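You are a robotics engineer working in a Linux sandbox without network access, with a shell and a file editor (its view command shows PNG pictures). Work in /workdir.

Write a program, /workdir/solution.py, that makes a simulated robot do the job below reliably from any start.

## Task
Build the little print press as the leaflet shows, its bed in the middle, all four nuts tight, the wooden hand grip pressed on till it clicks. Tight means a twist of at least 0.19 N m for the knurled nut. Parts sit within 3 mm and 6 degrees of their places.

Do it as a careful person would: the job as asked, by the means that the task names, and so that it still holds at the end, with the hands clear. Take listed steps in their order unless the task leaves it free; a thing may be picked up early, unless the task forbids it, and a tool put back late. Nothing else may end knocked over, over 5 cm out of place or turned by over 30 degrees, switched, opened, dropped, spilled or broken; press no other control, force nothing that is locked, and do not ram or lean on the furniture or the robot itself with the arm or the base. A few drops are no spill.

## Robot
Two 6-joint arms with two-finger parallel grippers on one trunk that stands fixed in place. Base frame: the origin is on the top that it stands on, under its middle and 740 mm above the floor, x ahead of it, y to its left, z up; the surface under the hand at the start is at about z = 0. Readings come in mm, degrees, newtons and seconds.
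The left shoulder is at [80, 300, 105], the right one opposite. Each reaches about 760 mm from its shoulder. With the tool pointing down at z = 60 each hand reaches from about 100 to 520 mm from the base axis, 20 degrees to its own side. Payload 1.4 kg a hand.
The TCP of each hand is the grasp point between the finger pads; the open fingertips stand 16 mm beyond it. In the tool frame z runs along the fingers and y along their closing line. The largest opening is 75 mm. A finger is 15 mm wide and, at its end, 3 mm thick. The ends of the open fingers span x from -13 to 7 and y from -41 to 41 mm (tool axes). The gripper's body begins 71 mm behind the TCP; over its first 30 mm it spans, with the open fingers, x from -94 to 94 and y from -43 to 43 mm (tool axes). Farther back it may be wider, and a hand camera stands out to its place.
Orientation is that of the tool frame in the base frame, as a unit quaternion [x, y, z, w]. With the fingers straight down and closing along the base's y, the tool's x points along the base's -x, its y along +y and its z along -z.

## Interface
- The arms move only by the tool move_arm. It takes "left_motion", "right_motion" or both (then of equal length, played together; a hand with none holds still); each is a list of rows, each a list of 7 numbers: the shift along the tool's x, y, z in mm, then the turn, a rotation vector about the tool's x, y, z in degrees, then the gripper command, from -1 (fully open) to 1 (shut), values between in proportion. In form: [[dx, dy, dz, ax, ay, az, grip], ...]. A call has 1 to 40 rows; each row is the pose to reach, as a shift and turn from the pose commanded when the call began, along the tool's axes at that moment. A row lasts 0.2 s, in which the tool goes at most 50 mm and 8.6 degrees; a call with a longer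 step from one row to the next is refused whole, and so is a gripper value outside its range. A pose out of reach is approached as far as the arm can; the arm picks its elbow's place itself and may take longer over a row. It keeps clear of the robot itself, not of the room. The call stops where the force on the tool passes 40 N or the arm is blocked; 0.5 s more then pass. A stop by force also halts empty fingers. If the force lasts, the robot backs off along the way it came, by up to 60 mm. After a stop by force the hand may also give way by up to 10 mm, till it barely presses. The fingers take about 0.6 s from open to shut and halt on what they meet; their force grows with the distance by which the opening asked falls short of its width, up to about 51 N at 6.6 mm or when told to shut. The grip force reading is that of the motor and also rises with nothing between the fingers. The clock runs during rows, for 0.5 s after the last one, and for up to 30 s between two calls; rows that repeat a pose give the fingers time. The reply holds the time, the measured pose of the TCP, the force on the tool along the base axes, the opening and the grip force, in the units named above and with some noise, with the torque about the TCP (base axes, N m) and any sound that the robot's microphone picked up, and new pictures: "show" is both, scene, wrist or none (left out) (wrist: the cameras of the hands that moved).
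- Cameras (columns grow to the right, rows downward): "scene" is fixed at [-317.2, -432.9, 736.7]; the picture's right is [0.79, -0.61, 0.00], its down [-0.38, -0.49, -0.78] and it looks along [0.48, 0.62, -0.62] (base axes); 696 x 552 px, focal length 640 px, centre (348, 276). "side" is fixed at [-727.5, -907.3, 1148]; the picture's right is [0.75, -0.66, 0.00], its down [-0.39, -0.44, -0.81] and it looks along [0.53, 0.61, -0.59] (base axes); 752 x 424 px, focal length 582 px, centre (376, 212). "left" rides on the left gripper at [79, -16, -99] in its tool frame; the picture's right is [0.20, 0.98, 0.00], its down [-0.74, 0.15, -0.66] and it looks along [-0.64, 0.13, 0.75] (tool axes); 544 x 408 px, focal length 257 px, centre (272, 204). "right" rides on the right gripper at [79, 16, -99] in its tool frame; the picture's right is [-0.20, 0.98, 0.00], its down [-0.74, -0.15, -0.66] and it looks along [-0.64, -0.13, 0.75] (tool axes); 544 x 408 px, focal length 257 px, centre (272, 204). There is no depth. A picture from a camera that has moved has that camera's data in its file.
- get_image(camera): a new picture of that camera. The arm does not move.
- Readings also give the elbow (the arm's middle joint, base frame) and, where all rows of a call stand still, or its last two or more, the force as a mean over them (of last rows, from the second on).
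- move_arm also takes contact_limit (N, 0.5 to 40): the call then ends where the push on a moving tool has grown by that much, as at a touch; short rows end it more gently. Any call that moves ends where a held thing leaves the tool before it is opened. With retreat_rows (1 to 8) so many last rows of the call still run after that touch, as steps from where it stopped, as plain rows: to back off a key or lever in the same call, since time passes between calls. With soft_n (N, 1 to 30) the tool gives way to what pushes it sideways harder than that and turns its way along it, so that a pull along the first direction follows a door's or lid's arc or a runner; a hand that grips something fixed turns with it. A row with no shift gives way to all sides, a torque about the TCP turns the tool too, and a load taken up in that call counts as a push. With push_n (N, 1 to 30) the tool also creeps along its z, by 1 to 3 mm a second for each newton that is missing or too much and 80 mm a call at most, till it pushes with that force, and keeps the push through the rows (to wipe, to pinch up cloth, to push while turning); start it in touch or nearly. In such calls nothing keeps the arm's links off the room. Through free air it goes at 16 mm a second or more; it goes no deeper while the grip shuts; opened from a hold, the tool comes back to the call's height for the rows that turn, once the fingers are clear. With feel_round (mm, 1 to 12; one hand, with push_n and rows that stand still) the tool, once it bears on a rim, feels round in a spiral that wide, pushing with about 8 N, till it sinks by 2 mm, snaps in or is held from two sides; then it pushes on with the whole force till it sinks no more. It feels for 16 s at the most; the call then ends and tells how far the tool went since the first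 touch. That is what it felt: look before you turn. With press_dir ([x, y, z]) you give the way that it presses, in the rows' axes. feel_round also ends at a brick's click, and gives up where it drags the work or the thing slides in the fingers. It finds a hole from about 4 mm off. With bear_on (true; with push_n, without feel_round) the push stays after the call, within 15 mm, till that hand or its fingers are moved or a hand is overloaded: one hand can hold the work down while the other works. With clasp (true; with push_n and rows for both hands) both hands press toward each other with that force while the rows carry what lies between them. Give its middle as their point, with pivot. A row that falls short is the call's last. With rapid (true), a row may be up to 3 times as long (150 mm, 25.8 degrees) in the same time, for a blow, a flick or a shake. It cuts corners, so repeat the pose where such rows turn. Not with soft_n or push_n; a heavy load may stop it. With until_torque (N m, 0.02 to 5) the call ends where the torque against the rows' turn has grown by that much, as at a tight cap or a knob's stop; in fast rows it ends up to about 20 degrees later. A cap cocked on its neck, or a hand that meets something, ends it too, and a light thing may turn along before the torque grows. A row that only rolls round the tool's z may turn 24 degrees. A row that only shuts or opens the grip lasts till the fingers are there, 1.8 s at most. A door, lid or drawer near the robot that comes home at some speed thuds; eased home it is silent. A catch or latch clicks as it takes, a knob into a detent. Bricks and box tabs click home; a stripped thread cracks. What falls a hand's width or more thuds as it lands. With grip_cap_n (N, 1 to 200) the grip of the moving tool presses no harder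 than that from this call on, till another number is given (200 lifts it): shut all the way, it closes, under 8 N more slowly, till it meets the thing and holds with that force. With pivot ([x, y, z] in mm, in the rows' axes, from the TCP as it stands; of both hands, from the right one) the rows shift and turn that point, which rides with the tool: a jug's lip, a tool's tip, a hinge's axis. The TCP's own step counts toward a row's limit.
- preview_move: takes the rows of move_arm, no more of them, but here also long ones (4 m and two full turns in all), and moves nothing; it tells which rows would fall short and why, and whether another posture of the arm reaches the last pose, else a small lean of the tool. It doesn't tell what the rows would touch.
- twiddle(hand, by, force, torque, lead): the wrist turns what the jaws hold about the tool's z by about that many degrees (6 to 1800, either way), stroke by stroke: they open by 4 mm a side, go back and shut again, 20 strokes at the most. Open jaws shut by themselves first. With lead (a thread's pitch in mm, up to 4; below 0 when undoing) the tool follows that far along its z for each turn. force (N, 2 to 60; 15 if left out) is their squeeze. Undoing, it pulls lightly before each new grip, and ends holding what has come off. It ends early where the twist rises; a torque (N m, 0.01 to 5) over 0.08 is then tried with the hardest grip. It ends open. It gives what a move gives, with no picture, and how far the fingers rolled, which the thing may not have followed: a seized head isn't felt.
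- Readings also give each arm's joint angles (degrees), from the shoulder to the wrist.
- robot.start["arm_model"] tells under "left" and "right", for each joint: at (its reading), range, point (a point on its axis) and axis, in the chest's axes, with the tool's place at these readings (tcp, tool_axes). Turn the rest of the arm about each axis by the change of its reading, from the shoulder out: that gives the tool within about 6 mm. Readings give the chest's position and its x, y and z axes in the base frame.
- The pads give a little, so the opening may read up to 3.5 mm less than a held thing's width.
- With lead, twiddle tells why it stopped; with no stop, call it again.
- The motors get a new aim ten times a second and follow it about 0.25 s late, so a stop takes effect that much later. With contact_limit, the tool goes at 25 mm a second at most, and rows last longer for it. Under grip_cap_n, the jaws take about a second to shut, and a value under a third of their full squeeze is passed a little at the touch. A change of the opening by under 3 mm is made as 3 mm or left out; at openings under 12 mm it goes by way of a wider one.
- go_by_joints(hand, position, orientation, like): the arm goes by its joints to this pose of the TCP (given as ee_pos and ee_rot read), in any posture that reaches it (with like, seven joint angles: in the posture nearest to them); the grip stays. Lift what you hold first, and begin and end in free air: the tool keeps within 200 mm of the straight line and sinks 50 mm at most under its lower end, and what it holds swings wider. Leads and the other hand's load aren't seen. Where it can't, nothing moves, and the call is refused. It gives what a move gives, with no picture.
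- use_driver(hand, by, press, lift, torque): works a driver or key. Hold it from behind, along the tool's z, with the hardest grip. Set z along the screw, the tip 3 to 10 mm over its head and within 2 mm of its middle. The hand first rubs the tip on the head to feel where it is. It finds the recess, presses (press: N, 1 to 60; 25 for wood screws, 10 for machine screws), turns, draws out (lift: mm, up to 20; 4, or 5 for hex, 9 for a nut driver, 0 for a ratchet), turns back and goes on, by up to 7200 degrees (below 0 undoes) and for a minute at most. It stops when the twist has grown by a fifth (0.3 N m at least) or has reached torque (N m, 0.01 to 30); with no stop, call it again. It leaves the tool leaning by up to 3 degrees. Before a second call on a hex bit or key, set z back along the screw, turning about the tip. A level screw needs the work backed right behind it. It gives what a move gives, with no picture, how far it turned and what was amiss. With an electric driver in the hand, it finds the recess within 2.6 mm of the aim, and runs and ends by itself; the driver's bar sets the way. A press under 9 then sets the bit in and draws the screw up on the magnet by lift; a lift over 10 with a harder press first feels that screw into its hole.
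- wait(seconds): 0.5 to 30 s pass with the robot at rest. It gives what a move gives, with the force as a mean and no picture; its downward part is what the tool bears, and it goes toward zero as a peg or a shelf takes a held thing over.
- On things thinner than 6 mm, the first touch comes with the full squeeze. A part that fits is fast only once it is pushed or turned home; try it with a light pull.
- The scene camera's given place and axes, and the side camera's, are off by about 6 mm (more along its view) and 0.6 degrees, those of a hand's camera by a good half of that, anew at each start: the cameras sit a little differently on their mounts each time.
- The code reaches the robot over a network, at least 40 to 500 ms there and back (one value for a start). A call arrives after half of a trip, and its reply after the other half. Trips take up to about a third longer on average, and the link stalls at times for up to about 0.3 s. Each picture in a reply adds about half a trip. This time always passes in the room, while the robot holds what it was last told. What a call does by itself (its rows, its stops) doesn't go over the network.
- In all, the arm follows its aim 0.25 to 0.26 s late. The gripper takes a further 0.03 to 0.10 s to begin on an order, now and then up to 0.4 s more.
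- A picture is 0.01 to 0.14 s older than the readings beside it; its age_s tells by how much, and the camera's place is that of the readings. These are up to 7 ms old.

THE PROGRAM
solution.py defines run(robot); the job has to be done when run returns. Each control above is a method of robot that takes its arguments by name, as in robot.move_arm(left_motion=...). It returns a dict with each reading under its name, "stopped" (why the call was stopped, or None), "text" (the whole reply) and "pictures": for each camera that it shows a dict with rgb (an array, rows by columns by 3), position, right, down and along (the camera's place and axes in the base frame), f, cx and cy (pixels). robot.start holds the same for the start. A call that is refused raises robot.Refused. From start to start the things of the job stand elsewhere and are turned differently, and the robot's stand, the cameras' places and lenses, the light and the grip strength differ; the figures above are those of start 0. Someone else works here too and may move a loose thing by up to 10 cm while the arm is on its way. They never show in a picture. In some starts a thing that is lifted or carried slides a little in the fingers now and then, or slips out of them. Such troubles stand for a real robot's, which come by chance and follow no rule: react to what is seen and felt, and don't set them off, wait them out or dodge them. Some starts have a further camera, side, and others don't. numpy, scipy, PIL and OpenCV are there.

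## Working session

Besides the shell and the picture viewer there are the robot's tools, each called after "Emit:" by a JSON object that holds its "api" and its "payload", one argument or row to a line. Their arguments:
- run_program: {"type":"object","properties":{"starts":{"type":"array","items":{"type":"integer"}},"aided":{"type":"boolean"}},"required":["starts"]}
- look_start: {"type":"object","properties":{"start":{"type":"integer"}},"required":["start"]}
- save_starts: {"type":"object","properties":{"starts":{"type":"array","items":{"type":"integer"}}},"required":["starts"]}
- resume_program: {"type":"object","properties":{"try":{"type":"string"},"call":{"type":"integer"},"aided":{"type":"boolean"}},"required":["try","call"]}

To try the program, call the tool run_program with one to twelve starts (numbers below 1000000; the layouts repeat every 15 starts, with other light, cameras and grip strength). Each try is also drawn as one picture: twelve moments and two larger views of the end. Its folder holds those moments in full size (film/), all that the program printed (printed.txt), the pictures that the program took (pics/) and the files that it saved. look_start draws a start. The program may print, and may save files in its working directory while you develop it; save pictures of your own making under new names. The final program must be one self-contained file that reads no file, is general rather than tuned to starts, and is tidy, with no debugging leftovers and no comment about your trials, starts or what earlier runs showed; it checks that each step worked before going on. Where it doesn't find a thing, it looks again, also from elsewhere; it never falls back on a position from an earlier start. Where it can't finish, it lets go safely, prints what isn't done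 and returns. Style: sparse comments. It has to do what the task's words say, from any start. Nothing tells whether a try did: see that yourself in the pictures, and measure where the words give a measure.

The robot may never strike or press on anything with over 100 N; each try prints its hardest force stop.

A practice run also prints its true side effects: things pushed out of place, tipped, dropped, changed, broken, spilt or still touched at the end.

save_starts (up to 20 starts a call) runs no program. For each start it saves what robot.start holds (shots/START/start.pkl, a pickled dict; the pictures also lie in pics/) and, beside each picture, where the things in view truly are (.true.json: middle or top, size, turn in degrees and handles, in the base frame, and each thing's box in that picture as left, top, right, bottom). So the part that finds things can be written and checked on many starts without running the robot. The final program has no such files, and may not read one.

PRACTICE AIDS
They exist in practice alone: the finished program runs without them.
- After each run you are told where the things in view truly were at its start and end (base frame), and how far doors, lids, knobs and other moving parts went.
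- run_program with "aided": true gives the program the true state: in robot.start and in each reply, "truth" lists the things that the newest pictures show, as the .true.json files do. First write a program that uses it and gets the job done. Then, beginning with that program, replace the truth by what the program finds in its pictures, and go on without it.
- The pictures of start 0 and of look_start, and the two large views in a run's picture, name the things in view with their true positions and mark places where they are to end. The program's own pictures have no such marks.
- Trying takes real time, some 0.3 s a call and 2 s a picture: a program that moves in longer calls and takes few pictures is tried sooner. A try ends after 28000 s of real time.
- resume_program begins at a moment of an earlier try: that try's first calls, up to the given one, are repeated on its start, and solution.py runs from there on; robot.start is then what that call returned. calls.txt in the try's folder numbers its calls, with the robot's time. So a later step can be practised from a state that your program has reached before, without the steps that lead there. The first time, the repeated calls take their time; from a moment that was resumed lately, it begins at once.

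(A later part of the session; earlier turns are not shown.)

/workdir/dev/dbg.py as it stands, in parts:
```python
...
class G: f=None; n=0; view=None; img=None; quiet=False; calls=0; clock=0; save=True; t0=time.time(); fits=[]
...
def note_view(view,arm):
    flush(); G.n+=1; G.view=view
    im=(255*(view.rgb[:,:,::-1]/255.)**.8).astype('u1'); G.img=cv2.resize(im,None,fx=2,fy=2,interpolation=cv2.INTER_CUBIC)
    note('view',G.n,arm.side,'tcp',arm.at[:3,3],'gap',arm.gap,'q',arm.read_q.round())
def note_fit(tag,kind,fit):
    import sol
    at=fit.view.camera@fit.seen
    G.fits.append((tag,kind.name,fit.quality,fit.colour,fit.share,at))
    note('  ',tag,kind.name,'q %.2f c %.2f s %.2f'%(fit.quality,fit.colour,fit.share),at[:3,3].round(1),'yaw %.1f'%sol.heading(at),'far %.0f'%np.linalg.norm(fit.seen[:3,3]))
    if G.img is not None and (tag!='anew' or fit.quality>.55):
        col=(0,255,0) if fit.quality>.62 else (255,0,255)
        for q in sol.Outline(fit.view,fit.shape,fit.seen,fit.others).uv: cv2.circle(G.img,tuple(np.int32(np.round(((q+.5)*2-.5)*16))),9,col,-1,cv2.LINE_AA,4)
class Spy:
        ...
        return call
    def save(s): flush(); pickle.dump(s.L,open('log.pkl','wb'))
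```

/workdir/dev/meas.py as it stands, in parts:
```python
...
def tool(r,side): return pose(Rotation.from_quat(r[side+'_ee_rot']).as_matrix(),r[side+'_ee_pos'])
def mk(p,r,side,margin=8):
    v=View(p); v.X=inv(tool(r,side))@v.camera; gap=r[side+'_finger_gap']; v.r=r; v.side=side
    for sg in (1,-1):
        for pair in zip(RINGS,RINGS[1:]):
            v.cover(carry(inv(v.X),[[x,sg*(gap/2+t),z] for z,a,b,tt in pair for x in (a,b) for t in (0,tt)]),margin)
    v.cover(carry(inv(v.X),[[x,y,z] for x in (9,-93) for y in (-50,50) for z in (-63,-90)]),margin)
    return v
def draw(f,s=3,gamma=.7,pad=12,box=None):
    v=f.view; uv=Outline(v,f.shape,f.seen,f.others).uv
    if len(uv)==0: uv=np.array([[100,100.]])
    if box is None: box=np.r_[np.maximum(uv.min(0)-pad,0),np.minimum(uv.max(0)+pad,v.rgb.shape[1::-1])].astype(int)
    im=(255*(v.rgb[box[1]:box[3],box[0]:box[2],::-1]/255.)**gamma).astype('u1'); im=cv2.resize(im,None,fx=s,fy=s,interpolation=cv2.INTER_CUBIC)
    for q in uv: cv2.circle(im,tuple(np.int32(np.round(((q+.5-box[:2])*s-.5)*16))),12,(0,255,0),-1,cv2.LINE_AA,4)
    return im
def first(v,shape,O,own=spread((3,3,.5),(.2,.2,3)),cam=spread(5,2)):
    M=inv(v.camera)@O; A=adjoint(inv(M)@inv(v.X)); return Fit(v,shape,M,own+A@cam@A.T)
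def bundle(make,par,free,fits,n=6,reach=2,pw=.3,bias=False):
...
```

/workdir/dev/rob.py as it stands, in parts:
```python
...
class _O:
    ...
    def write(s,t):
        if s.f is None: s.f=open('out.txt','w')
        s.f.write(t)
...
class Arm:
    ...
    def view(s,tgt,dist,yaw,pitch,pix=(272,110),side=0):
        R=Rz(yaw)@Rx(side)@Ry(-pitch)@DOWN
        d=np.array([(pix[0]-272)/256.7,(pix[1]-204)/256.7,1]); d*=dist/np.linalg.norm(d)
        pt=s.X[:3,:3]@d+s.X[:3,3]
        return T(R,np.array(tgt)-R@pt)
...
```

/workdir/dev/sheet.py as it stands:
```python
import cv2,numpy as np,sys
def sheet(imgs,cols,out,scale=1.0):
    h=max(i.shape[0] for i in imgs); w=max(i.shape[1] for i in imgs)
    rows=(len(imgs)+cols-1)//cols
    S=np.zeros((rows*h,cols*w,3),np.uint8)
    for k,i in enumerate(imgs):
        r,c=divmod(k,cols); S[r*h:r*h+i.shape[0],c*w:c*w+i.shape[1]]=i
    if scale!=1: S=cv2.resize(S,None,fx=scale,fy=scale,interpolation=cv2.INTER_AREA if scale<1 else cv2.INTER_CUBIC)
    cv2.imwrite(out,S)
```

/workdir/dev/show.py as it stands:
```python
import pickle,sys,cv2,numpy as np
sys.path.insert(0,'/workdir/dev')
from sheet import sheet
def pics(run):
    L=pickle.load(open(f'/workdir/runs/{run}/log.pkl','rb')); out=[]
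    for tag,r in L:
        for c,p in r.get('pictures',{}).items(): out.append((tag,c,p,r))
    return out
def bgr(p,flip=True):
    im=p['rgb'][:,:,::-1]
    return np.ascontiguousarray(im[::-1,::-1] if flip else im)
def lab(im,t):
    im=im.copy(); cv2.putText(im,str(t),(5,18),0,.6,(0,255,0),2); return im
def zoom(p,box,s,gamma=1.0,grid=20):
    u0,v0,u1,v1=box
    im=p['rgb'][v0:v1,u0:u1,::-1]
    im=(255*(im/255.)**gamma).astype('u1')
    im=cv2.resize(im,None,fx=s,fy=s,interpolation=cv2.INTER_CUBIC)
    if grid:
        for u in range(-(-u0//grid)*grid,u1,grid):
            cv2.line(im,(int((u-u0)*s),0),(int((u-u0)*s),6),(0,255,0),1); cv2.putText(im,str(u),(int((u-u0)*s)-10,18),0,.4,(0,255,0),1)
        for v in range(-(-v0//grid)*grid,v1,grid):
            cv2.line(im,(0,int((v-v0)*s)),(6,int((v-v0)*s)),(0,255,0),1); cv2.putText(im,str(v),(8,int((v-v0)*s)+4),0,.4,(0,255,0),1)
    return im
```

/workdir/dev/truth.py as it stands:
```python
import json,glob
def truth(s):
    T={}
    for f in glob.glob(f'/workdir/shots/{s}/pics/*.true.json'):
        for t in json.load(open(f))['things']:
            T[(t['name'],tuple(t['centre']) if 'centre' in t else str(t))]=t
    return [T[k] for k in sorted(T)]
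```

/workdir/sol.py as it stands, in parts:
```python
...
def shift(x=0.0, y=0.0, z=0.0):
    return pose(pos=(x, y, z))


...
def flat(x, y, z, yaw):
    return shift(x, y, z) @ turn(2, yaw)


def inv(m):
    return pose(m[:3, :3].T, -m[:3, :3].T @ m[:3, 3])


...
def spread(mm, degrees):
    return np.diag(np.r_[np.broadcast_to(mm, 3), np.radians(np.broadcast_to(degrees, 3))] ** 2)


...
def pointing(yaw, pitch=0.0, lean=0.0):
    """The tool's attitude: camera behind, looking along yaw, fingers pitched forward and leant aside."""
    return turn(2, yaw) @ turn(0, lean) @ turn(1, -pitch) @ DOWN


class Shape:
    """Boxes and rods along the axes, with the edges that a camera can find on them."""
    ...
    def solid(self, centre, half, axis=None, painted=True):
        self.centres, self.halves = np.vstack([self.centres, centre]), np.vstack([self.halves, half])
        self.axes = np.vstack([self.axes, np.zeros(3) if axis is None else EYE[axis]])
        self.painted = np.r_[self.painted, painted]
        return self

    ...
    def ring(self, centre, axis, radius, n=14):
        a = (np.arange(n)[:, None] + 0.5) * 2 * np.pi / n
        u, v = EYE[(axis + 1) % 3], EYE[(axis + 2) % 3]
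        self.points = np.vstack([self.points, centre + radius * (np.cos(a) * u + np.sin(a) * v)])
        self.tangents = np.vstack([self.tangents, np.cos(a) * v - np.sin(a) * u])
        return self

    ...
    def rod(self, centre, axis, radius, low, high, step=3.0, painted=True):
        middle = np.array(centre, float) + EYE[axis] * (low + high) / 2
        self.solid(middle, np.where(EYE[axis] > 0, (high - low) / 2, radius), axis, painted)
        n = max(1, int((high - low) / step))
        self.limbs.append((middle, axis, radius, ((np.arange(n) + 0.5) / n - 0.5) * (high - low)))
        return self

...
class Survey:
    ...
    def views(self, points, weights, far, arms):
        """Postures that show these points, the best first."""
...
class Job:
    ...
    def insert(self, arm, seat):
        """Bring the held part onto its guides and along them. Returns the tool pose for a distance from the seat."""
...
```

```bash
cd /workdir; cat > dev/o.sh <<'E'
# o.sh run from-pattern lines
f=$(ls -d /workdir/runs/$1*)/out.txt
grep -v "anew\|learn" $f | sed 's/stopped in row/row/; s/: the force on the tool changed.*got//; s/bearing block//; s/guide roller//' | awk -v p="$2" 'f||$0~p{f=1;print}' | uniq | cut -c1-${4:-170} | head -${3:-60}
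E
sh dev/o.sh 012_start0 "SEEDED" 4; sh dev/o.sh 012_start0 "PLAN white" 50; echo; sh dev/o.sh 012_start3 "PLAN white" 30
```

```text
[86 182] SEEDED hand grip [ 231.33 -173.92   35.  ]
[86 182] PLAN short  left cost 2.77 from [423.6  362.81   0.01] to [260.37 147.94  14.48] grip [-1.39  0.   29.89] 8.00 True
[89 190] view 25 left tcp [411.37 359.76  98.89] gap 74.90 q [  9.  21.  -6.  64.   1. -10.]
[89 190]    measure short  q 0.97 c 0.89 s 1.00 [423.4 363.5  -1.7] yaw 20.1 far 211
[155 311] PLAN white  left cost 1.71 from [357.72  -5.7    5.46] to [181.2  123.64  39.09] grip [-2.59  0.   13.9 ] 15.00 True
[159 324] view 35 left tcp [355.15  15.03  89.99] gap 74.90 q [-45.  28. -14.  61. -11.  42.]
[159 324]    measure white  q 0.74 c 0.98 s 1.00 [350.5  -9.   -2.5] yaw 91.3 far 206
[159 324]    measure brass roller q 0.79 c 0.75 s 0.91 [279.7 -15.5  26.1] yaw -89.4 far 198
[159 324]    measure steel roller q 0.78 c 0.42 s 0.80 [220.5 -16.8  24.3] yaw 89.9 far 223
[159 324]    measure white  q 0.72 c 0.99 s 1.00 [388.9 -25.1  13.7] yaw 91.0 far 211
[161 328]   stop left row 4 (left hand) [-0.4 -0.2  3.1] []
[162 330] TROUBLE the fingers met something on the way to the white 
[162 330] PLAN white  left cost 0.19 from [392.38 -28.34  11.  ] to [181.39 123.56  39.1 ] grip [-2.59  0.   13.9 ] 15.00 True
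[165 333] view 36 left tcp [389.42  -7.21  92.71] gap 74.90 q [-44.  39. -32.  70. -11.  45.]
[165 333]    measure white  q 0.60 c 0.97 s 1.00 [387.1 -18.   14.7] yaw 91.1 far 187
[165 333]    measure white  q 0.67 c 0.96 s 0.97 [353.7  -1.7   5.6] yaw -88.1 far 185
[165 333]    measure nut q 0.86 c 0.69 s 0.83 [ 461.6 -113.8   -1.8] yaw 0.2 far 278
[169 339] grip white  gap 10.60 off [ 0.42 -1.99  0.02]
[173 345] view 37 left tcp [178.06 127.28 145.52] gap 10.60 q [-56. -16.  23.  68.   4. -19.]
[173 345]    measure press base q 0.82 c 0.97 s 0.63 [215.8 174.9  -0.3] yaw 143.6 far 254
[173 345]    measure white  q 0.65 c 0.32 s 0.46 [183.4 125.9 135.1] yaw -36.9 far 134
[177 350] view 38 left tcp [176.26 126.1   71.19] gap 10.60 q [-56. -17.  40.  50.   3. -20.]
[177 350]    measure press base q 0.77 c 0.64 s 0.50 [216.5 174.8  -0.5] yaw 143.6 far 195
[177 350]    measure white  q 0.58 c 0.15 s 0.47 [178.6 125.1  62.1] yaw -36.2 far 131
[179 353] peck white  miss 0.48 through True dist 10.13 aim 10 [ 0.7 -0.2  0.1]
[180 355]   stop left row 2 (left hand) [0.2 1.3 0.8] []
[181 356]   stop left row 3 (left hand) [0.7 1.  1.2] []
[181 356] down white  7.49 [0.7 1.  1.2]
[186 363] view 39 left tcp [178.19 124.   148.19] gap 74.50 q [-56. -18.  24.  66.   4. -19.]
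[186 363]    measure press base q 0.86 c 0.97 s 0.61 [216.5 174.7   0. ] yaw 143.5 far 253
[186 363]    measure white  q 0.55 c 0.95 s 0.78 [176.1 126.   42.3] yaw -37.7 far 202
[186 363] inspect white  True [-2.42  0.63  0.47] [-0.   -1.28 -1.08]
[186 363] PLAN white  left cost 1.59 from [353.51  -3.86   5.76] to [255.88 227.93  37.77] grip [-2.59  0.   13.9 ] 15.00 True
[189 368] view 40 left tcp [350.5   14.74  89.3 ] gap 74.50 q [-45.  28. -13.  62. -11.  42.]
[189 368]    measure white  q 0.71 c 0.98 s 1.00 [354.   -8.9  -2.9] yaw -88.8 far 207
[189 368]    measure steel roller q 0.41 c 0.47 s 1.00 [214.3 -27.7  16.2] yaw 90.5 far 235
[189 368] found steel roller [219.59 -16.44  22.62] 90.66 again
[192 373]   stop left row 4 (left hand) [-0.3  0.7  2.3] []
[193 375] TROUBLE the fingers met something on the way to the white 
[193 375] PLAN white  left cost 1.72 from [354.89  -7.09   5.45] to [255.92 227.93  37.78] grip [-2.59  0.   13.9 ] 15.00 True
[196 378] view 41 left tcp [355.45  12.45  87.21] gap 74.90 q [-45.  29. -14.  62. -11.  43.]
[196 378]    measure white  q 0.71 c 0.99 s 1.00 [353.9  -4.9   6. ] yaw -88.1 far 193
[196 378]    measure brass roller q 0.79 c 0.70 s 0.79 [280.7 -14.5  25.2] yaw -89.0 far 192
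[196 378]    measure steel roller q 0.84 c 0.42 s 0.80 [220.5 -15.7  23.9] yaw 90.6 far 218
[199 383]   stop left row 4 (left hand) [0.  1.5 2.3] []
[200 385] TROUBLE the fingers met something on the way to the white 
[200 385] PLAN white  left cost 1.52 from [354.34  -5.91   5.93] to [255.93 227.85  37.78] grip [-2.59  0.   13.9 ] 15.00 True
[203 388] view 42 left tcp [353.66  13.01  89.53] gap 74.90 q [-45.  28. -14.  62. -11.  43.]
[203 388]    measure white  q 0.75 c 0.98 s 1.00 [353.8  -8.5   2.2] yaw -88.7 far 201
[203 388]    measure steel roller q 0.72 c 0.42 s 0.90 [220.1 -17.3  23.6] yaw 89.5 far 220
[205 392]   stop left row 5 (left hand) [-0.2  0.6  1.6] []
[206 394] TROUBLE the fingers met something on the way to the white 
[206 394] PLAN white  left cost 1.69 from [353.93  -6.78   5.5 ] to [255.98 227.85  37.76] grip [-2.59  0.   13.9 ] 15.00 True
[209 397] view 43 left tcp [354.03  12.8   88.03] gap 74.90 q [-45.  29. -14.  63. -11.  43.]

[144 292] PLAN white  right cost 1.20 from [ 370.54 -227.95   11.77] to [324.3  -39.5   39.89] grip [-2.59  0.   13.9 ] 15.00 True
[148 303] view 33 right tcp [ 365.53 -250.72   93.42] gap 74.50 q [ 10.   9.  10.  65.  15. -80.]
[148 303]    measure white  q 0.76 c 0.87 s 1.00 [ 369.9 -225.    19.8] yaw 89.6 far 196
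[148 303]    measure brass roller q 0.56 c 0.06 s 0.85 [ 269.5 -223.8   16.2] yaw -90.5 far 215
[148 303]    measure white  q 0.03 c 0.00 s 1.00 [ 428.4 -271.     6.9] yaw 87.7 far 197
[148 303] found white  [ 340.99 -210.68    5.9 ] 88.85 again
[148 303] found brass roller [ 265.81 -224.87   22.29] -90.73 again
[153 311] grip white  gap 10.50 off [ 0.94 -1.82  0.6 ]
[157 319] view 34 right tcp [322.6 -36.4 146.5] gap 10.50 q [ 47.  21. -17.  73. -11.  48.]
[157 319]    measure press base q 0.84 c 0.94 s 0.48 [319.4  16.6  -3.1] yaw 176.4 far 246
[157 319]    measure white  q 0.75 c 0.65 s 0.49 [329.3 -32.6 135.9] yaw -4.2 far 137
[161 324] view 35 right tcp [315.95 -41.98  75.59] gap 10.50 q [ 47.  19.   2.  57. -12.  48.]
[161 324]    measure press base q 0.86 c 0.99 s 0.43 [324.1  21.5  -1.5] yaw 175.7 far 189
[161 324]    measure white  q 0.81 c 0.74 s 0.49 [318.  -40.6  66.3] yaw -4.6 far 134
[163 327]   stop right row 3 (right hand) [-1.1 -0.3 -0.8] []
[163 327] peck white  miss 0.67 through False dist 16.40 aim 10 [-1.1 -0.3 -0.8]
[170 334]   stop right row 5 (right hand) [-0.3  0.3  0.4] []
[170 334] peck white  miss 0.65 through False dist 16.17 aim 10 [-0.3  0.3  0.4]
[173 336] view 36 right tcp [318.82 -40.78  72.06] gap 10.50 q [ 47.  19.   4.  54. -13.  48.]
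[173 336]    measure press base q 0.88 c 0.98 s 0.41 [324.9  23.9   0.5] yaw 175.9 far 183
[173 336]    measure white  q 0.81 c 0.70 s 0.50 [320.1 -41.4  61.3] yaw -4.7 far 133
[177 341]   stop right row 5 (right hand) [-0.2 -1.8 -1. ] []
[177 341] peck white  miss 0.57 through False dist 16.78 aim 10 [-0.2 -1.8 -1. ]
[179 344]   stop right row 5 (right hand) [-0.6  0.1  0. ] []
[179 344] peck white  miss 0.65 through False dist 16.75 aim 10 [-0.6  0.1  0. ]
[182 346] view 37 right tcp [321.   -40.77  70.64] gap 10.50 q [ 48.  18.   5.  53. -14.  48.]
[182 346]    measure press base q 0.88 c 0.98 s 0.41 [326.5  22.5   0.5] yaw 175.6 far 181
[182 346]    measure white  q 0.64 c 0.71 s 0.49 [322.1 -40.2  60.2] yaw -4.2 far 134
[188 352]   stop right row 3 (right hand) [-0.6 -0.8 -0.5] []
[188 352] peck white  miss 0.40 through False dist 19.31 aim 10 [-0.6 -0.8 -0.5]
```

```bash
cd /workdir; sh dev/o.sh 012_start2 "THING" 70
```

```text
[89 201] THING press base [348.76   4.58  -0.03] 94.45 True
[89 201] THING short  [147.17 120.67   0.02] 6.59 True
[89 201] THING short  [ 319.37 -109.54   -0.02] 169.07 True
[89 201] THING lino block [178.28 191.57  -0.03] 51.86 True
[89 201] THING bed [374.03 304.15  13.08] 88.84 True
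[89 201] THING tall  [254.83 304.1   -0.  ] 145.14 True
[89 201] THING tall  [320.48 117.38  -0.04] 173.22 True
[89 201] THING yoke [227.11 406.61   0.03] 125.02 True
[89 201] THING yoke [519.81 271.4   -0.01] 41.02 True
[89 201] THING white  [ 319.66 -238.6    11.05] 86.13 True
[89 201] THING nut [ 418.59 -302.48   -0.01] -0.43 True
[89 201] THING brass roller [ 282.11 -218.93   22.1 ] -91.23 True
[89 201] THING hand grip [ 237.52 -376.36   25.59] 88.62 True
[89 201] THING nut [ 301.12 -473.59   -0.  ] 0.06 True
[89 201] THING nut [ 404.09 -496.21   -0.  ] -0.06 True
[89 201] THING nut [ 541.86 -308.46   -0.01] -0.01 True
[89 201] SEEDED steel roller [ 225.76 -217.42   22.  ]
[89 201] SEEDED white  [ 360.76 -219.42   11.  ]
[89 201] PLAN short  right cost 1.97 from [147.17 120.67   0.02] to [352.85 -47.24  14.02] grip [ 5.41  0.   27.4 ] 15.00 True
[93 214] view 25 right tcp [133.55 118.41  94.79] gap 74.90 q [ 81.  34. -24.  75. -14.  69.]
[93 214]    measure short  q 1.00 c 0.89 s 1.00 [142.8 124.5   2. ] yaw 5.9 far 191
[93 214]    measure lino block q 0.98 c 0.67 s 0.91 [178.1 190.   -0.9] yaw 52.1 far 223
[97 220] grip short  gap 0.00 off [-0.61 -0.89  1.41]
[99 223] TROUBLE the fingers missed the short 
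[99 223] PLAN short  right cost 1.97 from [143.86 122.35   0.03] to [353.27 -47.49  14.  ] grip [ 5.41  0.   27.4 ] 15.00 True
[102 226] view 26 right tcp [130.94 120.69  94.73] gap 74.50 q [ 82.  34. -25.  75. -14.  71.]
[102 226]    measure short  q 0.03 c 0.00 s 1.00 [138.2 121.8  -0.3] yaw 5.5 far 192
[102 226]    measure lino block q 0.97 c 0.66 s 0.91 [177.5 191.4   0.3] yaw 52.3 far 225
[102 226] found short  [127.2   39.75   0.01] 173.93 again
[102 226] PLAN short  right cost 1.97 from [127.2   39.75   0.01] to [353.38 -47.56  14.01] grip [ 5.41  0.   27.4 ] 15.00 True
[106 239] view 27 right tcp [138.82  40.65  95.9 ] gap 74.50 q [  78.   17.   -0.   73.   15. -100.]
[106 239]    measure short  q 0.96 c 0.90 s 1.00 [127.1  41.8   1.6] yaw 173.9 far 194
[112 247] grip short  gap 15.10 off [-0.8   0.64  1.24]
[116 258] view 28 right tcp [359.36 -47.27 154.74] gap 15.10 q [ 41.  24. -23.  74.  -8.  31.]
[116 258]    measure press base q 0.94 c 0.97 s 0.41 [348.7   3.9  -1.1] yaw 94.6 far 243
[116 258]    measure short  q 0.92 c 0.99 s 0.61 [354.  -46.8 129.9] yaw 4.9 far 129
[116 258] grip no longer fits [[-0.97 -0.   -0.26 12.17]
 [ 0.    1.   -0.01  0.06]
 [ 0.26 -0.01 -0.97 23.35]
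 [ 0.    0.    0.    1.  ]]
[119 261] view 29 right tcp [359.43 -45.51 140.25] gap 15.10 q [ 41.  25. -20.  72.  -9.  32.]
[119 261]    measure press base q 0.94 c 0.96 s 0.43 [347.8   6.3  -0.3] yaw 94.7 far 229
[119 261]    measure short  q 0.91 c 0.99 s 0.61 [354.3 -47.2 114.8] yaw 4.2 far 129
[121 264] peck short  miss 0.50 through True dist 87.37 aim 89.00 [ 0.   0.7 -0.9]
[123 271]   stop right row 4 (right hand) [ 0.1 -0.1 -0.8] []
[123 271] down short  0.42 [ 0.1 -0.1 -0.8]
[128 278] view 30 right tcp [361.16 -47.11 151.56] gap 74.90 q [ 41.  25. -23.  75.  -9.  32.]
[128 278]    measure press base q 0.94 c 0.90 s 0.56 [349.7   3.7   0.2] yaw 94.3 far 238
[128 278]    measure short  q 0.95 c 0.94 s 0.34 [353.2 -47.6  14.2] yaw 4.0 far 223
[128 278] inspect short  True [ 0.13 -0.3   0.15] [-1.11 -0.18 -0.32]
[128 278] PLAN short  right cost 2.58 from [ 319.37 -109.54   -0.02] to [345.09  56.5   13.84] grip [-22.43   0.    27.08] 40.00 True
[131 284] view 31 right tcp [252.9  -96.6   78.71] gap 74.90 q [ 62.  -7.  35.  46. -37.  63.]
[131 284]    measure short  q 0.92 c 0.89 s 1.00 [ 321.1 -105.8    2.7] yaw 169.3 far 207
[131 284]    measure brass roller q 0.84 c 0.70 s 1.00 [ 279.1 -215.    22.1] yaw -91.2 far 218
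[131 284]    measure white  q 0.46 c 0.79 s 0.94 [ 432.9 -272.9  -17.5] yaw -90.3 far 375
[137 292] grip short  gap 15.10 off [0.6  0.48 0.19]
[139 295]   stop right row 1 (right hand): the held thing left the tool; the commanded pose is now the measured one [-0.1  0.5 -1.1] []
[139 295] TROUBLE the short  is not in the hand
[142 299] view 32 right tcp [ 263.97 -222.97  170.47] gap 74.90 q [ 32. -14.  17.  74. -21.  32.]
[142 299]    measure brass roller q 0.85 c 0.89 s 0.89 [ 281.2 -219.3   23.5] yaw -91.1 far 232
[142 299]    measure white  q 0.69 c 0.81 s 1.00 [ 319.9 -240.2   11.7] yaw 84.8 far 265
[142 299]    measure white  q 0.40 c 0.90 s 1.00 [ 369.  -224.5   -2.5] yaw -82.3 far 304
[142 299]    measure hand grip q 0.43 c 0.72 s 0.85 [ 233.4 -376.9   28.7] yaw 89.7 far 281
[145 303] view 33 right tcp [ 219.6  -124.81  179.87] gap 74.90 q [ 38. -19.  19.  67.   6.  35.]
[145 303]    measure press base q 0.87 c 0.82 s 0.91 [347.6   5.3   0.2] yaw 94.9 far 362
[145 303]    measure brass roller q 0.83 c 0.92 s 1.00 [ 279.3 -215.5   23.5] yaw -90.8 far 284
[145 303]    measure steel roller q 0.84 c 0.31 s 1.00 [ 219.7 -215.2   23.9] yaw -91.0 far 257
[145 303]    measure short  q 0.21 c -0.04 s 1.00 [ 314.1 -104.3   -0.6] yaw -10.8 far 313
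[145 303]    measure tall  q 0.94 c 0.99 s 1.00 [320.1 118.8  -1. ] yaw 173.2 far 406
[145 303]    measure white  q 0.58 c 0.94 s 1.00 [ 325.7 -242.     6.1] yaw 85.7 far 331
```

```bash
cd /workdir; python - <<'E'
import sys,cv2; sys.path.insert(0,'dev')
from sheet import sheet
a=[cv2.imread(f'runs/{r}/views/{n:03d}.jpg')[250:650,330:760] for r,n in (('012_start0',36),('012_start0',38),('012_start0',39),('012_start3',33),('012_start3',35),('012_start3',37))]
sheet(a,3,'v/a.png',1.1)
E
```

```text
(no output)
```

View /workdir/v/a.png

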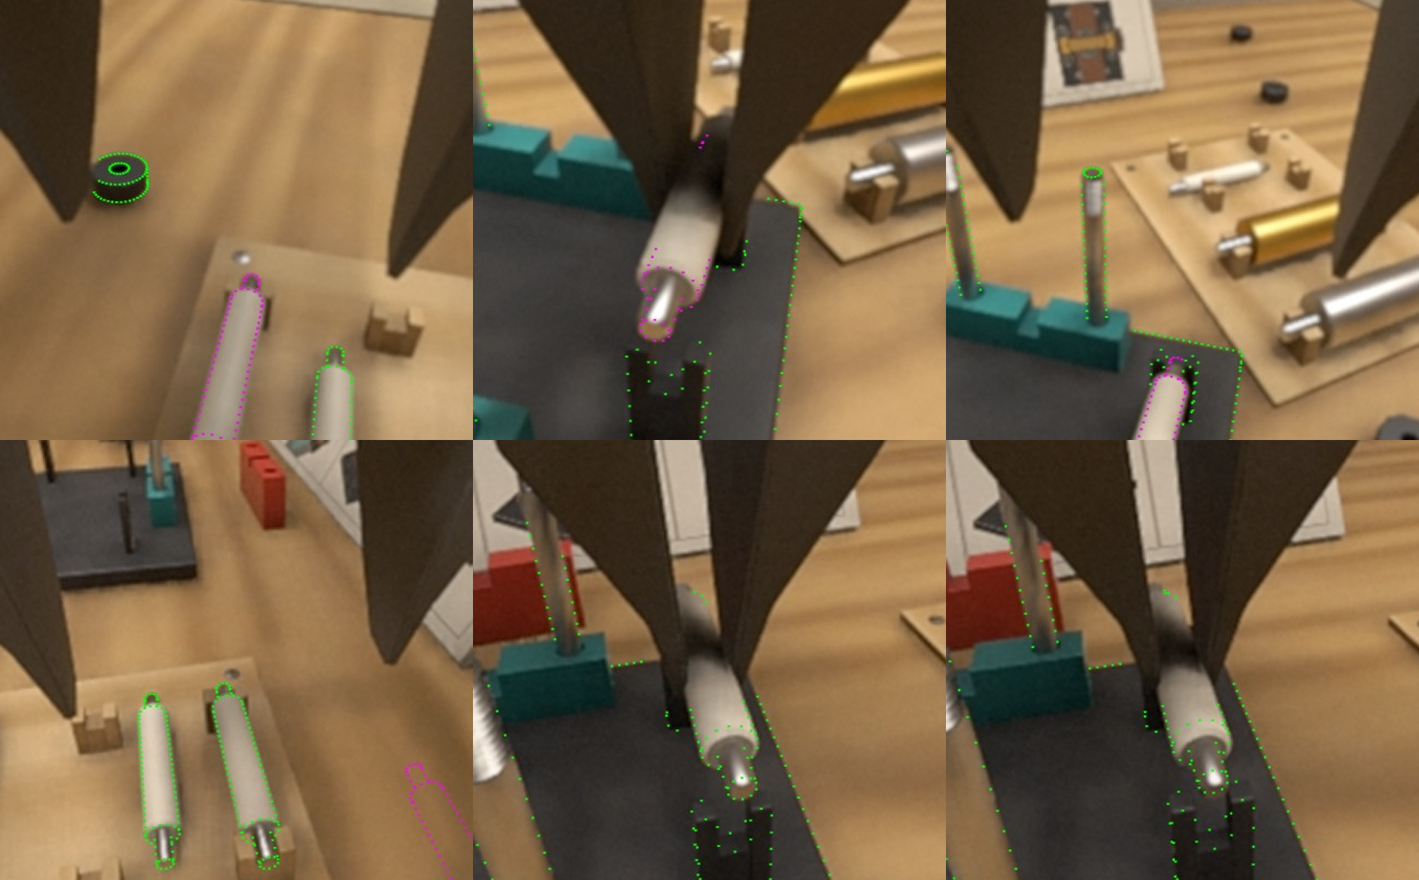

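```bash
cd /workdir; cat dev/meas.py; cat > dev/lg.py <<'E'
import sys; sys.path[:0]=['/workdir','/workdir/dev']
import pickle,glob,cv2,numpy as np
from sheet import sheet
def load(run): return pickle.load(open(glob.glob(f'/workdir/runs/{run}*')[0]+'/log.pkl','rb'))
def pics(L):
    "index = view number; (side, picture, reading before)"
    P=[]
    for i,(n,k,r) in enumerate(L):
        if n=='get_image': P.append((k['camera'],r['pictures'][k['camera']],L[i-1][2]))
    return P
def crop(p,box,s,g=.8):
    "box in the 2x flipped view"
    im=p['rgb'][::-1,::-1,::-1]; a,b,c,d=[v//2 for v in box]
    return cv2.resize((255*(im[b:d,a:c]/255.)**g).astype('u1'),None,fx=s,fy=s,interpolation=cv2.INTER_CUBIC)
E
python - <<'E'
import sys; sys.path.insert(0,'dev')
from lg import *
A=pics(load('012_start0')); B=pics(load('012_start3'))
sheet([crop(A[38+1][1],(420,400,580,640),6),crop(B[35+1][1],(490,400,650,640),6),crop(B[33+1][1],(430,440,630,680),6)],3,'v/a.png',.85)
E
```

```text
import sys; sys.path[:0]=['/workdir','/workdir/dev']
import sol
from sol import *
from show import pics,sheet
import pickle,time
np.set_printoptions(precision=2,suppress=True,linewidth=170)
RINGS=[(16,7.5,-6,3),(-1,7.5,-17,7.5),(-17,8,-27,13),(-38,9,-46,20),(-53,9,-67,25),(-66,10,-93,24)]
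def tool(r,side): return pose(Rotation.from_quat(r[side+'_ee_rot']).as_matrix(),r[side+'_ee_pos'])
def mk(p,r,side,margin=8):
    v=View(p); v.X=inv(tool(r,side))@v.camera; gap=r[side+'_finger_gap']; v.r=r; v.side=side
    for sg in (1,-1):
        for pair in zip(RINGS,RINGS[1:]):
            v.cover(carry(inv(v.X),[[x,sg*(gap/2+t),z] for z,a,b,tt in pair for x in (a,b) for t in (0,tt)]),margin)
    v.cover(carry(inv(v.X),[[x,y,z] for x in (9,-93) for y in (-50,50) for z in (-63,-90)]),margin)
    return v
def draw(f,s=3,gamma=.7,pad=12,box=None):
    v=f.view; uv=Outline(v,f.shape,f.seen,f.others).uv
    if len(uv)==0: uv=np.array([[100,100.]])
    if box is None: box=np.r_[np.maximum(uv.min(0)-pad,0),np.minimum(uv.max(0)+pad,v.rgb.shape[1::-1])].astype(int)
    im=(255*(v.rgb[box[1]:box[3],box[0]:box[2],::-1]/255.)**gamma).astype('u1'); im=cv2.resize(im,None,fx=s,fy=s,interpolation=cv2.INTER_CUBIC)
    for q in uv: cv2.circle(im,tuple(np.int32(np.round(((q+.5-box[:2])*s-.5)*16))),12,(0,255,0),-1,cv2.LINE_AA,4)
    return im
def first(v,shape,O,own=spread((3,3,.5),(.2,.2,3)),cam=spread(5,2)):
    M=inv(v.camera)@O; A=adjoint(inv(M)@inv(v.X)); return Fit(v,shape,M,own+A@cam@A.T)
def bundle(make,par,free,fits,n=6,reach=2,pw=.3,bias=False):
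    par={k:v+(0.0137*(1+i*.37) if k in free else 0) for i,(k,v) in enumerate(par.items())}
    for it in range(n):
        nP=len(free); N=nP+6*len(fits)+1; H=np.eye(N)*1e-6; g=np.zeros(N); H[:nP,:nP]+=np.eye(nP)*pw; sh=make(**par); H[-1,-1]=1 if bias else 1e9
        for j,f in enumerate(fits):
            f.shape=sh; L=Outline(f.view,sh,f.seen,f.others); off,st=L.match(f.view,reach if it<n-2 else 1.5); eye=inv(f.seen)[:3,3]
            P0=sh.edges(eye)[0]; idx=np.linalg.norm(P0[None]-L.points[:,None],axis=2).argmin(1)
            J=np.zeros((len(off),N)); J[:,nP+6*j:nP+6*j+6]=L.slopes(f.view,f.seen); J[:,-1]=L.inward
            for k,name in enumerate(free):
                for e in (1e-3,-1e-3):
                    P1=make(**{**par,name:par[name]+e}).edges(eye)[0]
                    if len(P1)==len(P0): break
                J[:,k]=((f.view.project(carry(f.seen,P1[idx]))-L.uv)*L.normals).sum(1)/e
            w=st**2/(1+(off/.8)**2)**2/.3**2; H+=J.T@(w[:,None]*J); g+=J.T@(w*off)
            sl=slice(nP+6*j,nP+6*j+6); H[sl,sl]+=f.prior; g[sl]-=f.prior@log6(inv(f.guess)@f.seen); f.rms=np.sqrt((w*off**2).sum()/w.sum())
        x=np.linalg.solve(H,g)
        for k,name in enumerate(free): par[name]+=x[k]
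        for j,f in enumerate(fits): f.seen=f.seen@exp6(x[nP+6*j:nP+6*j+6])
    for f in fits: f.shape=make(**par)
    sd=np.sqrt(np.diag(np.linalg.inv(H)))
    print(' '.join(f'{k}={par[k]:.2f}({sd[i]:.2f})' for i,k in enumerate(free)),'bias %.2f'%x[-1],'rms %.3f'%np.mean([f.rms for f in fits]))
    return par
```

View /workdir/v/a.png

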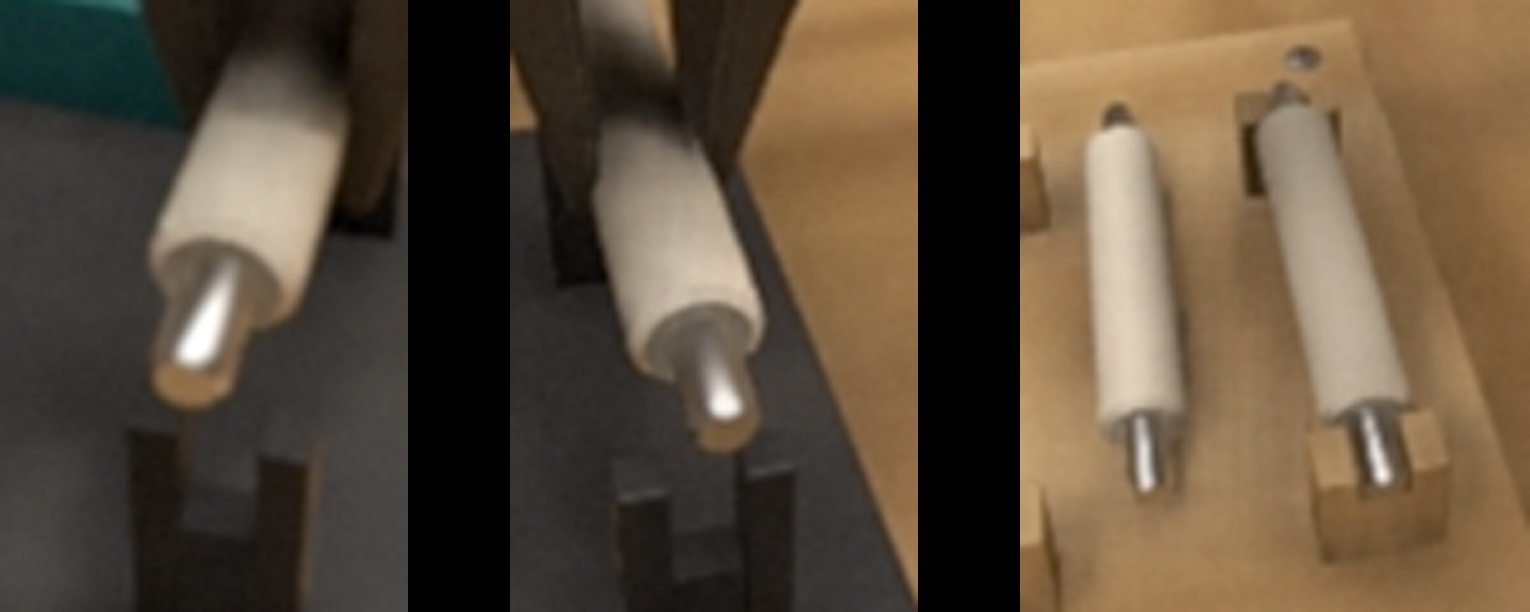

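```bash
cd /workdir; python - <<'E'
import sys; sys.path.insert(0,'dev')
from truth import truth
seen=set()
for t in truth(3):
    if t['name'] not in seen: seen.add(t['name']); print({k:v for k,v in t.items() if k not in('box',)})
E
cat >> dev/dbg.py <<'E'
def keep_fit(tag,kind,fit): G.kept.append((G.n,tag,kind.name,fit.quality,fit.seen,fit.view.camera.copy()))
G.kept=[]
E
python - <<'E'
s=open('/workdir/dev/dbg.py').read()
s=s.replace("    G.fits.append((tag,kind.name,fit.quality,fit.colour,fit.share,at))\n","    G.fits.append((tag,kind.name,fit.quality,fit.colour,fit.share,at)); keep_fit(tag,kind,fit)\n")
s=s.replace("G.view=view\n","G.view=view; G.views[G.n]=dict(camera=view.camera.copy(),free=np.packbits(view.free),tool=arm.at,side=arm.side,gap=arm.gap,call=G.calls)\n")
s=s.replace("fits=[]","fits=[]; views={}")
s=s.replace("pickle.dump(s.L,open('log.pkl','wb'))","pickle.dump(s.L,open('log.pkl','wb')); pickle.dump((G.views,G.kept),open('fits.pkl','wb'))")
open('/workdir/dev/dbg.py','w').write(s)
E
cat dev/parts_param.txt | head -40; du -sh runs; df -h /workdir | tail -1
```

```text
{'name': 'brass drive roller', 'centre': [285.0, -225.0, 22.0], 'size': [26.0, 26.0, 141.0], 'yaw': 90.0, 'tilt': 90, 'foot_top_z': [9.0, 35.0]}
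{'name': 'knurled nut', 'centre': [168.0, -147.0, 8.0], 'size': [26.0, 26.0, 16.0], 'yaw': 129.0, 'tilt': 0, 'foot_top_z': [0.0, 16.0]}
{'name': 'lino block', 'centre': [143.0, 128.0, 4.0], 'size': [36.0, 60.0, 8.0], 'yaw': 167.0, 'tilt': 0, 'foot_top_z': [0.0, 8.0]}
{'name': 'plain steel roller', 'centre': [225.0, -215.0, 22.0], 'size': [26.0, 26.0, 122.0], 'yaw': 90.0, 'tilt': 90, 'foot_top_z': [9.0, 35.0]}
{'name': 'press base', 'centre': [330.0, 34.0, 55.0], 'size': [140.0, 180.0, 109.0], 'yaw': -3.0, 'tilt': 0, 'foot_top_z': [0.0, 109.0]}
{'name': 'press bed', 'centre': [370.0, 310.0, 17.0], 'size': [56.0, 172.0, 8.0], 'yaw': 0.0, 'tilt': 0, 'foot_top_z': [13.0, 21.0]}
{'name': 'short bearing block', 'centre': [178.0, 31.0, 11.0], 'size': [16.0, 80.0, 22.0], 'yaw': -22.0, 'tilt': 0, 'foot_top_z': [0.0, 22.0]}
{'name': 'tall bearing block', 'centre': [272.0, 474.0, 19.0], 'size': [16.0, 80.0, 39.0], 'yaw': 133.0, 'tilt': 0, 'foot_top_z': [0.0, 39.0]}
{'name': 'white guide roller', 'centre': [361.0, -203.0, 11.0], 'size': [12.0, 12.0, 76.0], 'yaw': 42.0, 'tilt': 90, 'foot_top_z': [5.0, 17.0]}
{'name': 'yoke', 'centre': [169.0, 438.0, 10.0], 'size': [16.0, 80.0, 20.0], 'yaw': 156.0, 'tilt': 0, 'foot_top_z': [0.0, 20.0]}


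# ---------------------------------------------------------------- the kit

POST_X, POST_Y, POST_TOP = 52.0, 28.0, 108.0
FORK_X, FORK_Y = 31.0, 65.0
SIGNS = list(itertools.product((1, -1), repeat=2))


def base_shape(px=POST_X, py=POST_Y, top=POST_TOP, r=4.0, fx=FORK_X, fy=FORK_Y, ft=2, fw=8, fs=3.5, fz=31, fh=44, t=10, lx=70, ly=90, b=0, tr=3.2):
    shape = Shape("black").slab(lx, ly, b, t, 4)
    for sx, sy in SIGNS:
        shape.rod((sx * px, sy * py, 0), 2, r, t + 1, top - 3, 4, False).ring((sx * px, sy * py, top), 2, tr, 14)
        x, y = sx * fx, sy * fy
        shape.solid((x, y, (t + fz) / 2), (ft, fw, (fz - t) / 2))
        for side in (1, -1):
            shape.solid((x, y + side * (fw + fs) / 2, (t + fh) / 2), (ft, (fw - fs) / 2, (fh - t) / 2))
            shape.loop([(x + side * ft, y + dy, z) for dy, z in
                        ((-fw, t), (fw, t), (fw, fh), (fs, fh), (fs, fz), (-fs, fz), (-fs, fh), (-fw, fh))], 5)
    return shape


def block_shape(colour, height, notch=0.0, nw=5.0, hx=POST_Y, hr=4.8, length=40, width=8):
    shape = Shape(colour)
    top = [(nw, height), (nw, height - notch), (-nw, height - notch), (-nw, height)] if notch else []
    shape.prism([(-length, 0), (length, 0), (length, height)] + top + [(-length, height)], width, 2.5)
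    shape.solid((0, 0, (height - notch) / 2), (length, width, (height - notch) / 2))
    for side in (1, -1):
        shape.solid((side * (length + nw) / 2, 0, height / 2), ((length - nw) / 2, width, height / 2))
        shape.ring((side * hx, 0, height), 2, hr, 20)
    return shape


def roller_shape(colour, radius, half, pin, back, front, pin2=None):
    shape = Shape(colour).rod((0, 0, 0), 0, radius, -half, half, 2.5)
    for side, end, r in ((-1, back, pin), (1, front, pin2 or pin)):
        shape.ring((side * half, 0, 0), 0, radius, int(2.5 * radius)).ring((side * end, 0, 0), 0, r, 10)
        shape.rod((0, 0, 0), 0, r, *sorted((side * half, side * end)), 2.5, False)
    return shape

465M	runs
/dev/vda        252G  2.2G   79G   3% /
```

```bash
cd /workdir; cat > dev/m9.py <<'E'
from meas import *
import lg,dbg
dbg.G.quiet=True
def make(r=6,half=28,ch=1,er=5,pin=3,end=38,pch=.3):
    sh=Shape('white').rod((0,0,0),0,r,-half+ch,half-ch,2).solid((0,0,0),(half,er,er),0)
    for s in (1,-1):
        sh.ring((s*half,0,0),0,er,20).ring((s*end,0,0),0,pin-pch,12)
        sh.rod((0,0,0),0,pin,*sorted((s*half,s*end)),2,False)
        n=len(sh.points); sh.ring((s*(half-ch),0,0),0,r,20)
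    return sh
A=lg.pics(lg.load('012_start0')); B=lg.pics(lg.load('012_start3'))
fits=[]
def add(P,n,O=None,grip=None):
    side,p,r=P[n+1]; v=mk(p,r,side,4)
    if O is None: f=first(v,make(),tool(r,side)@inv(grip),spread((2,.3,2),(.3,3,.3)),spread(3,.5))
    else: f=first(v,make(),O,spread(4,(1,1,3)),spread(5,1.5))
    print(n,'%.2f'%f.quality); fits.append(f)
g=shift(-2.59,0,13.9)@pointing(0,15)
for P,n in((A,37),(A,38),(B,34),(B,35),(B,37)): add(P,n,grip=g)
add(A,35,flat(358,1,11,90)); add(A,35,flat(390,-15,21,90)); add(A,36,flat(390,-15,21,90)); add(A,36,flat(358,1,11,90)); add(A,40,flat(358,1,11,90)); add(B,33,flat(390,-215,21,90)); add(B,33,flat(361,-203,11,90))
fits=[f for f in fits if f.quality>.55]
par=dict(r=6,half=28,ch=1,er=5,pin=3,end=38,pch=.3)
par=bundle(make,par,['r','half','ch','er','pin','pch'],fits,n=8)
sheet([draw(f,4) for f in fits],5,'/workdir/v/a.png')
E
cd dev; python m9.py
```

```text
37 0.67
38 0.75
34 0.76
35 0.78
37 0.77
35 0.67
35 0.71
36 0.65
36 0.63
40 0.67
33 0.73
33 0.72
r=5.77(0.03) half=28.30(0.04) ch=1.16(0.04) er=4.85(0.04) pin=2.97(0.03) pch=0.88(0.03) bias 0.00 rms 0.269
```

View /workdir/v/a.png

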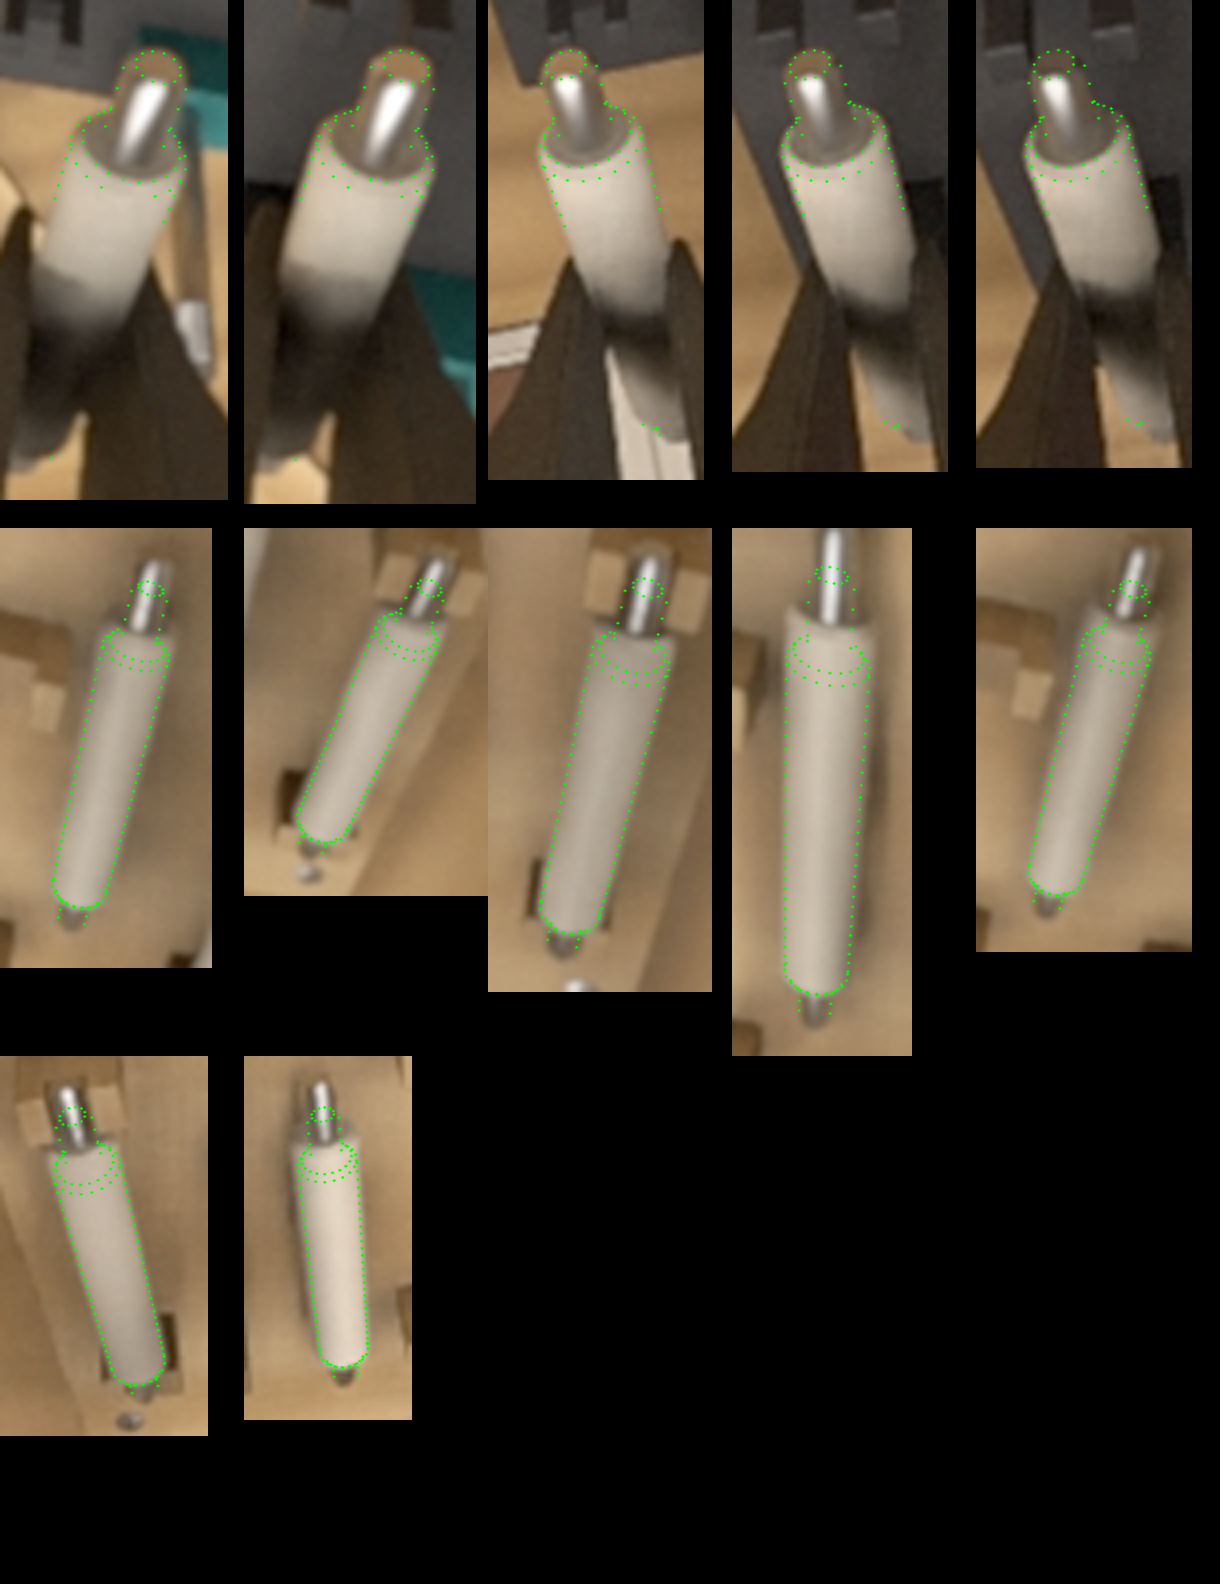

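```bash
cd /workdir/dev; sed -i 's/def make(r=6,half=28,ch=1,er=5,pin=3,end=38,pch=.3)/def make(r=5.2,half=28,ch=1,er=4.7,pin=2.8,end=38,pch=.5)/; s/^par=dict(r=6.*/par=dict(r=5.3,half=28,ch=1,er=4.7,pin=2.8,end=38,pch=.5)/; s/^fits=\[f for.*/fits=fits[5:]/; s/draw(f,4) for f in fits\],5/draw(f,3) for f in fits],7/' m9.py; python m9.py
```

```text
37 0.48
38 0.56
34 0.69
35 0.68
37 0.52
35 0.70
35 0.78
36 0.66
36 0.66
40 0.76
33 0.72
33 0.81
r=5.37(0.03) half=27.95(0.07) ch=0.52(0.06) er=4.97(0.05) pin=3.05(0.04) pch=0.89(0.07) bias -0.00 rms 0.305
```

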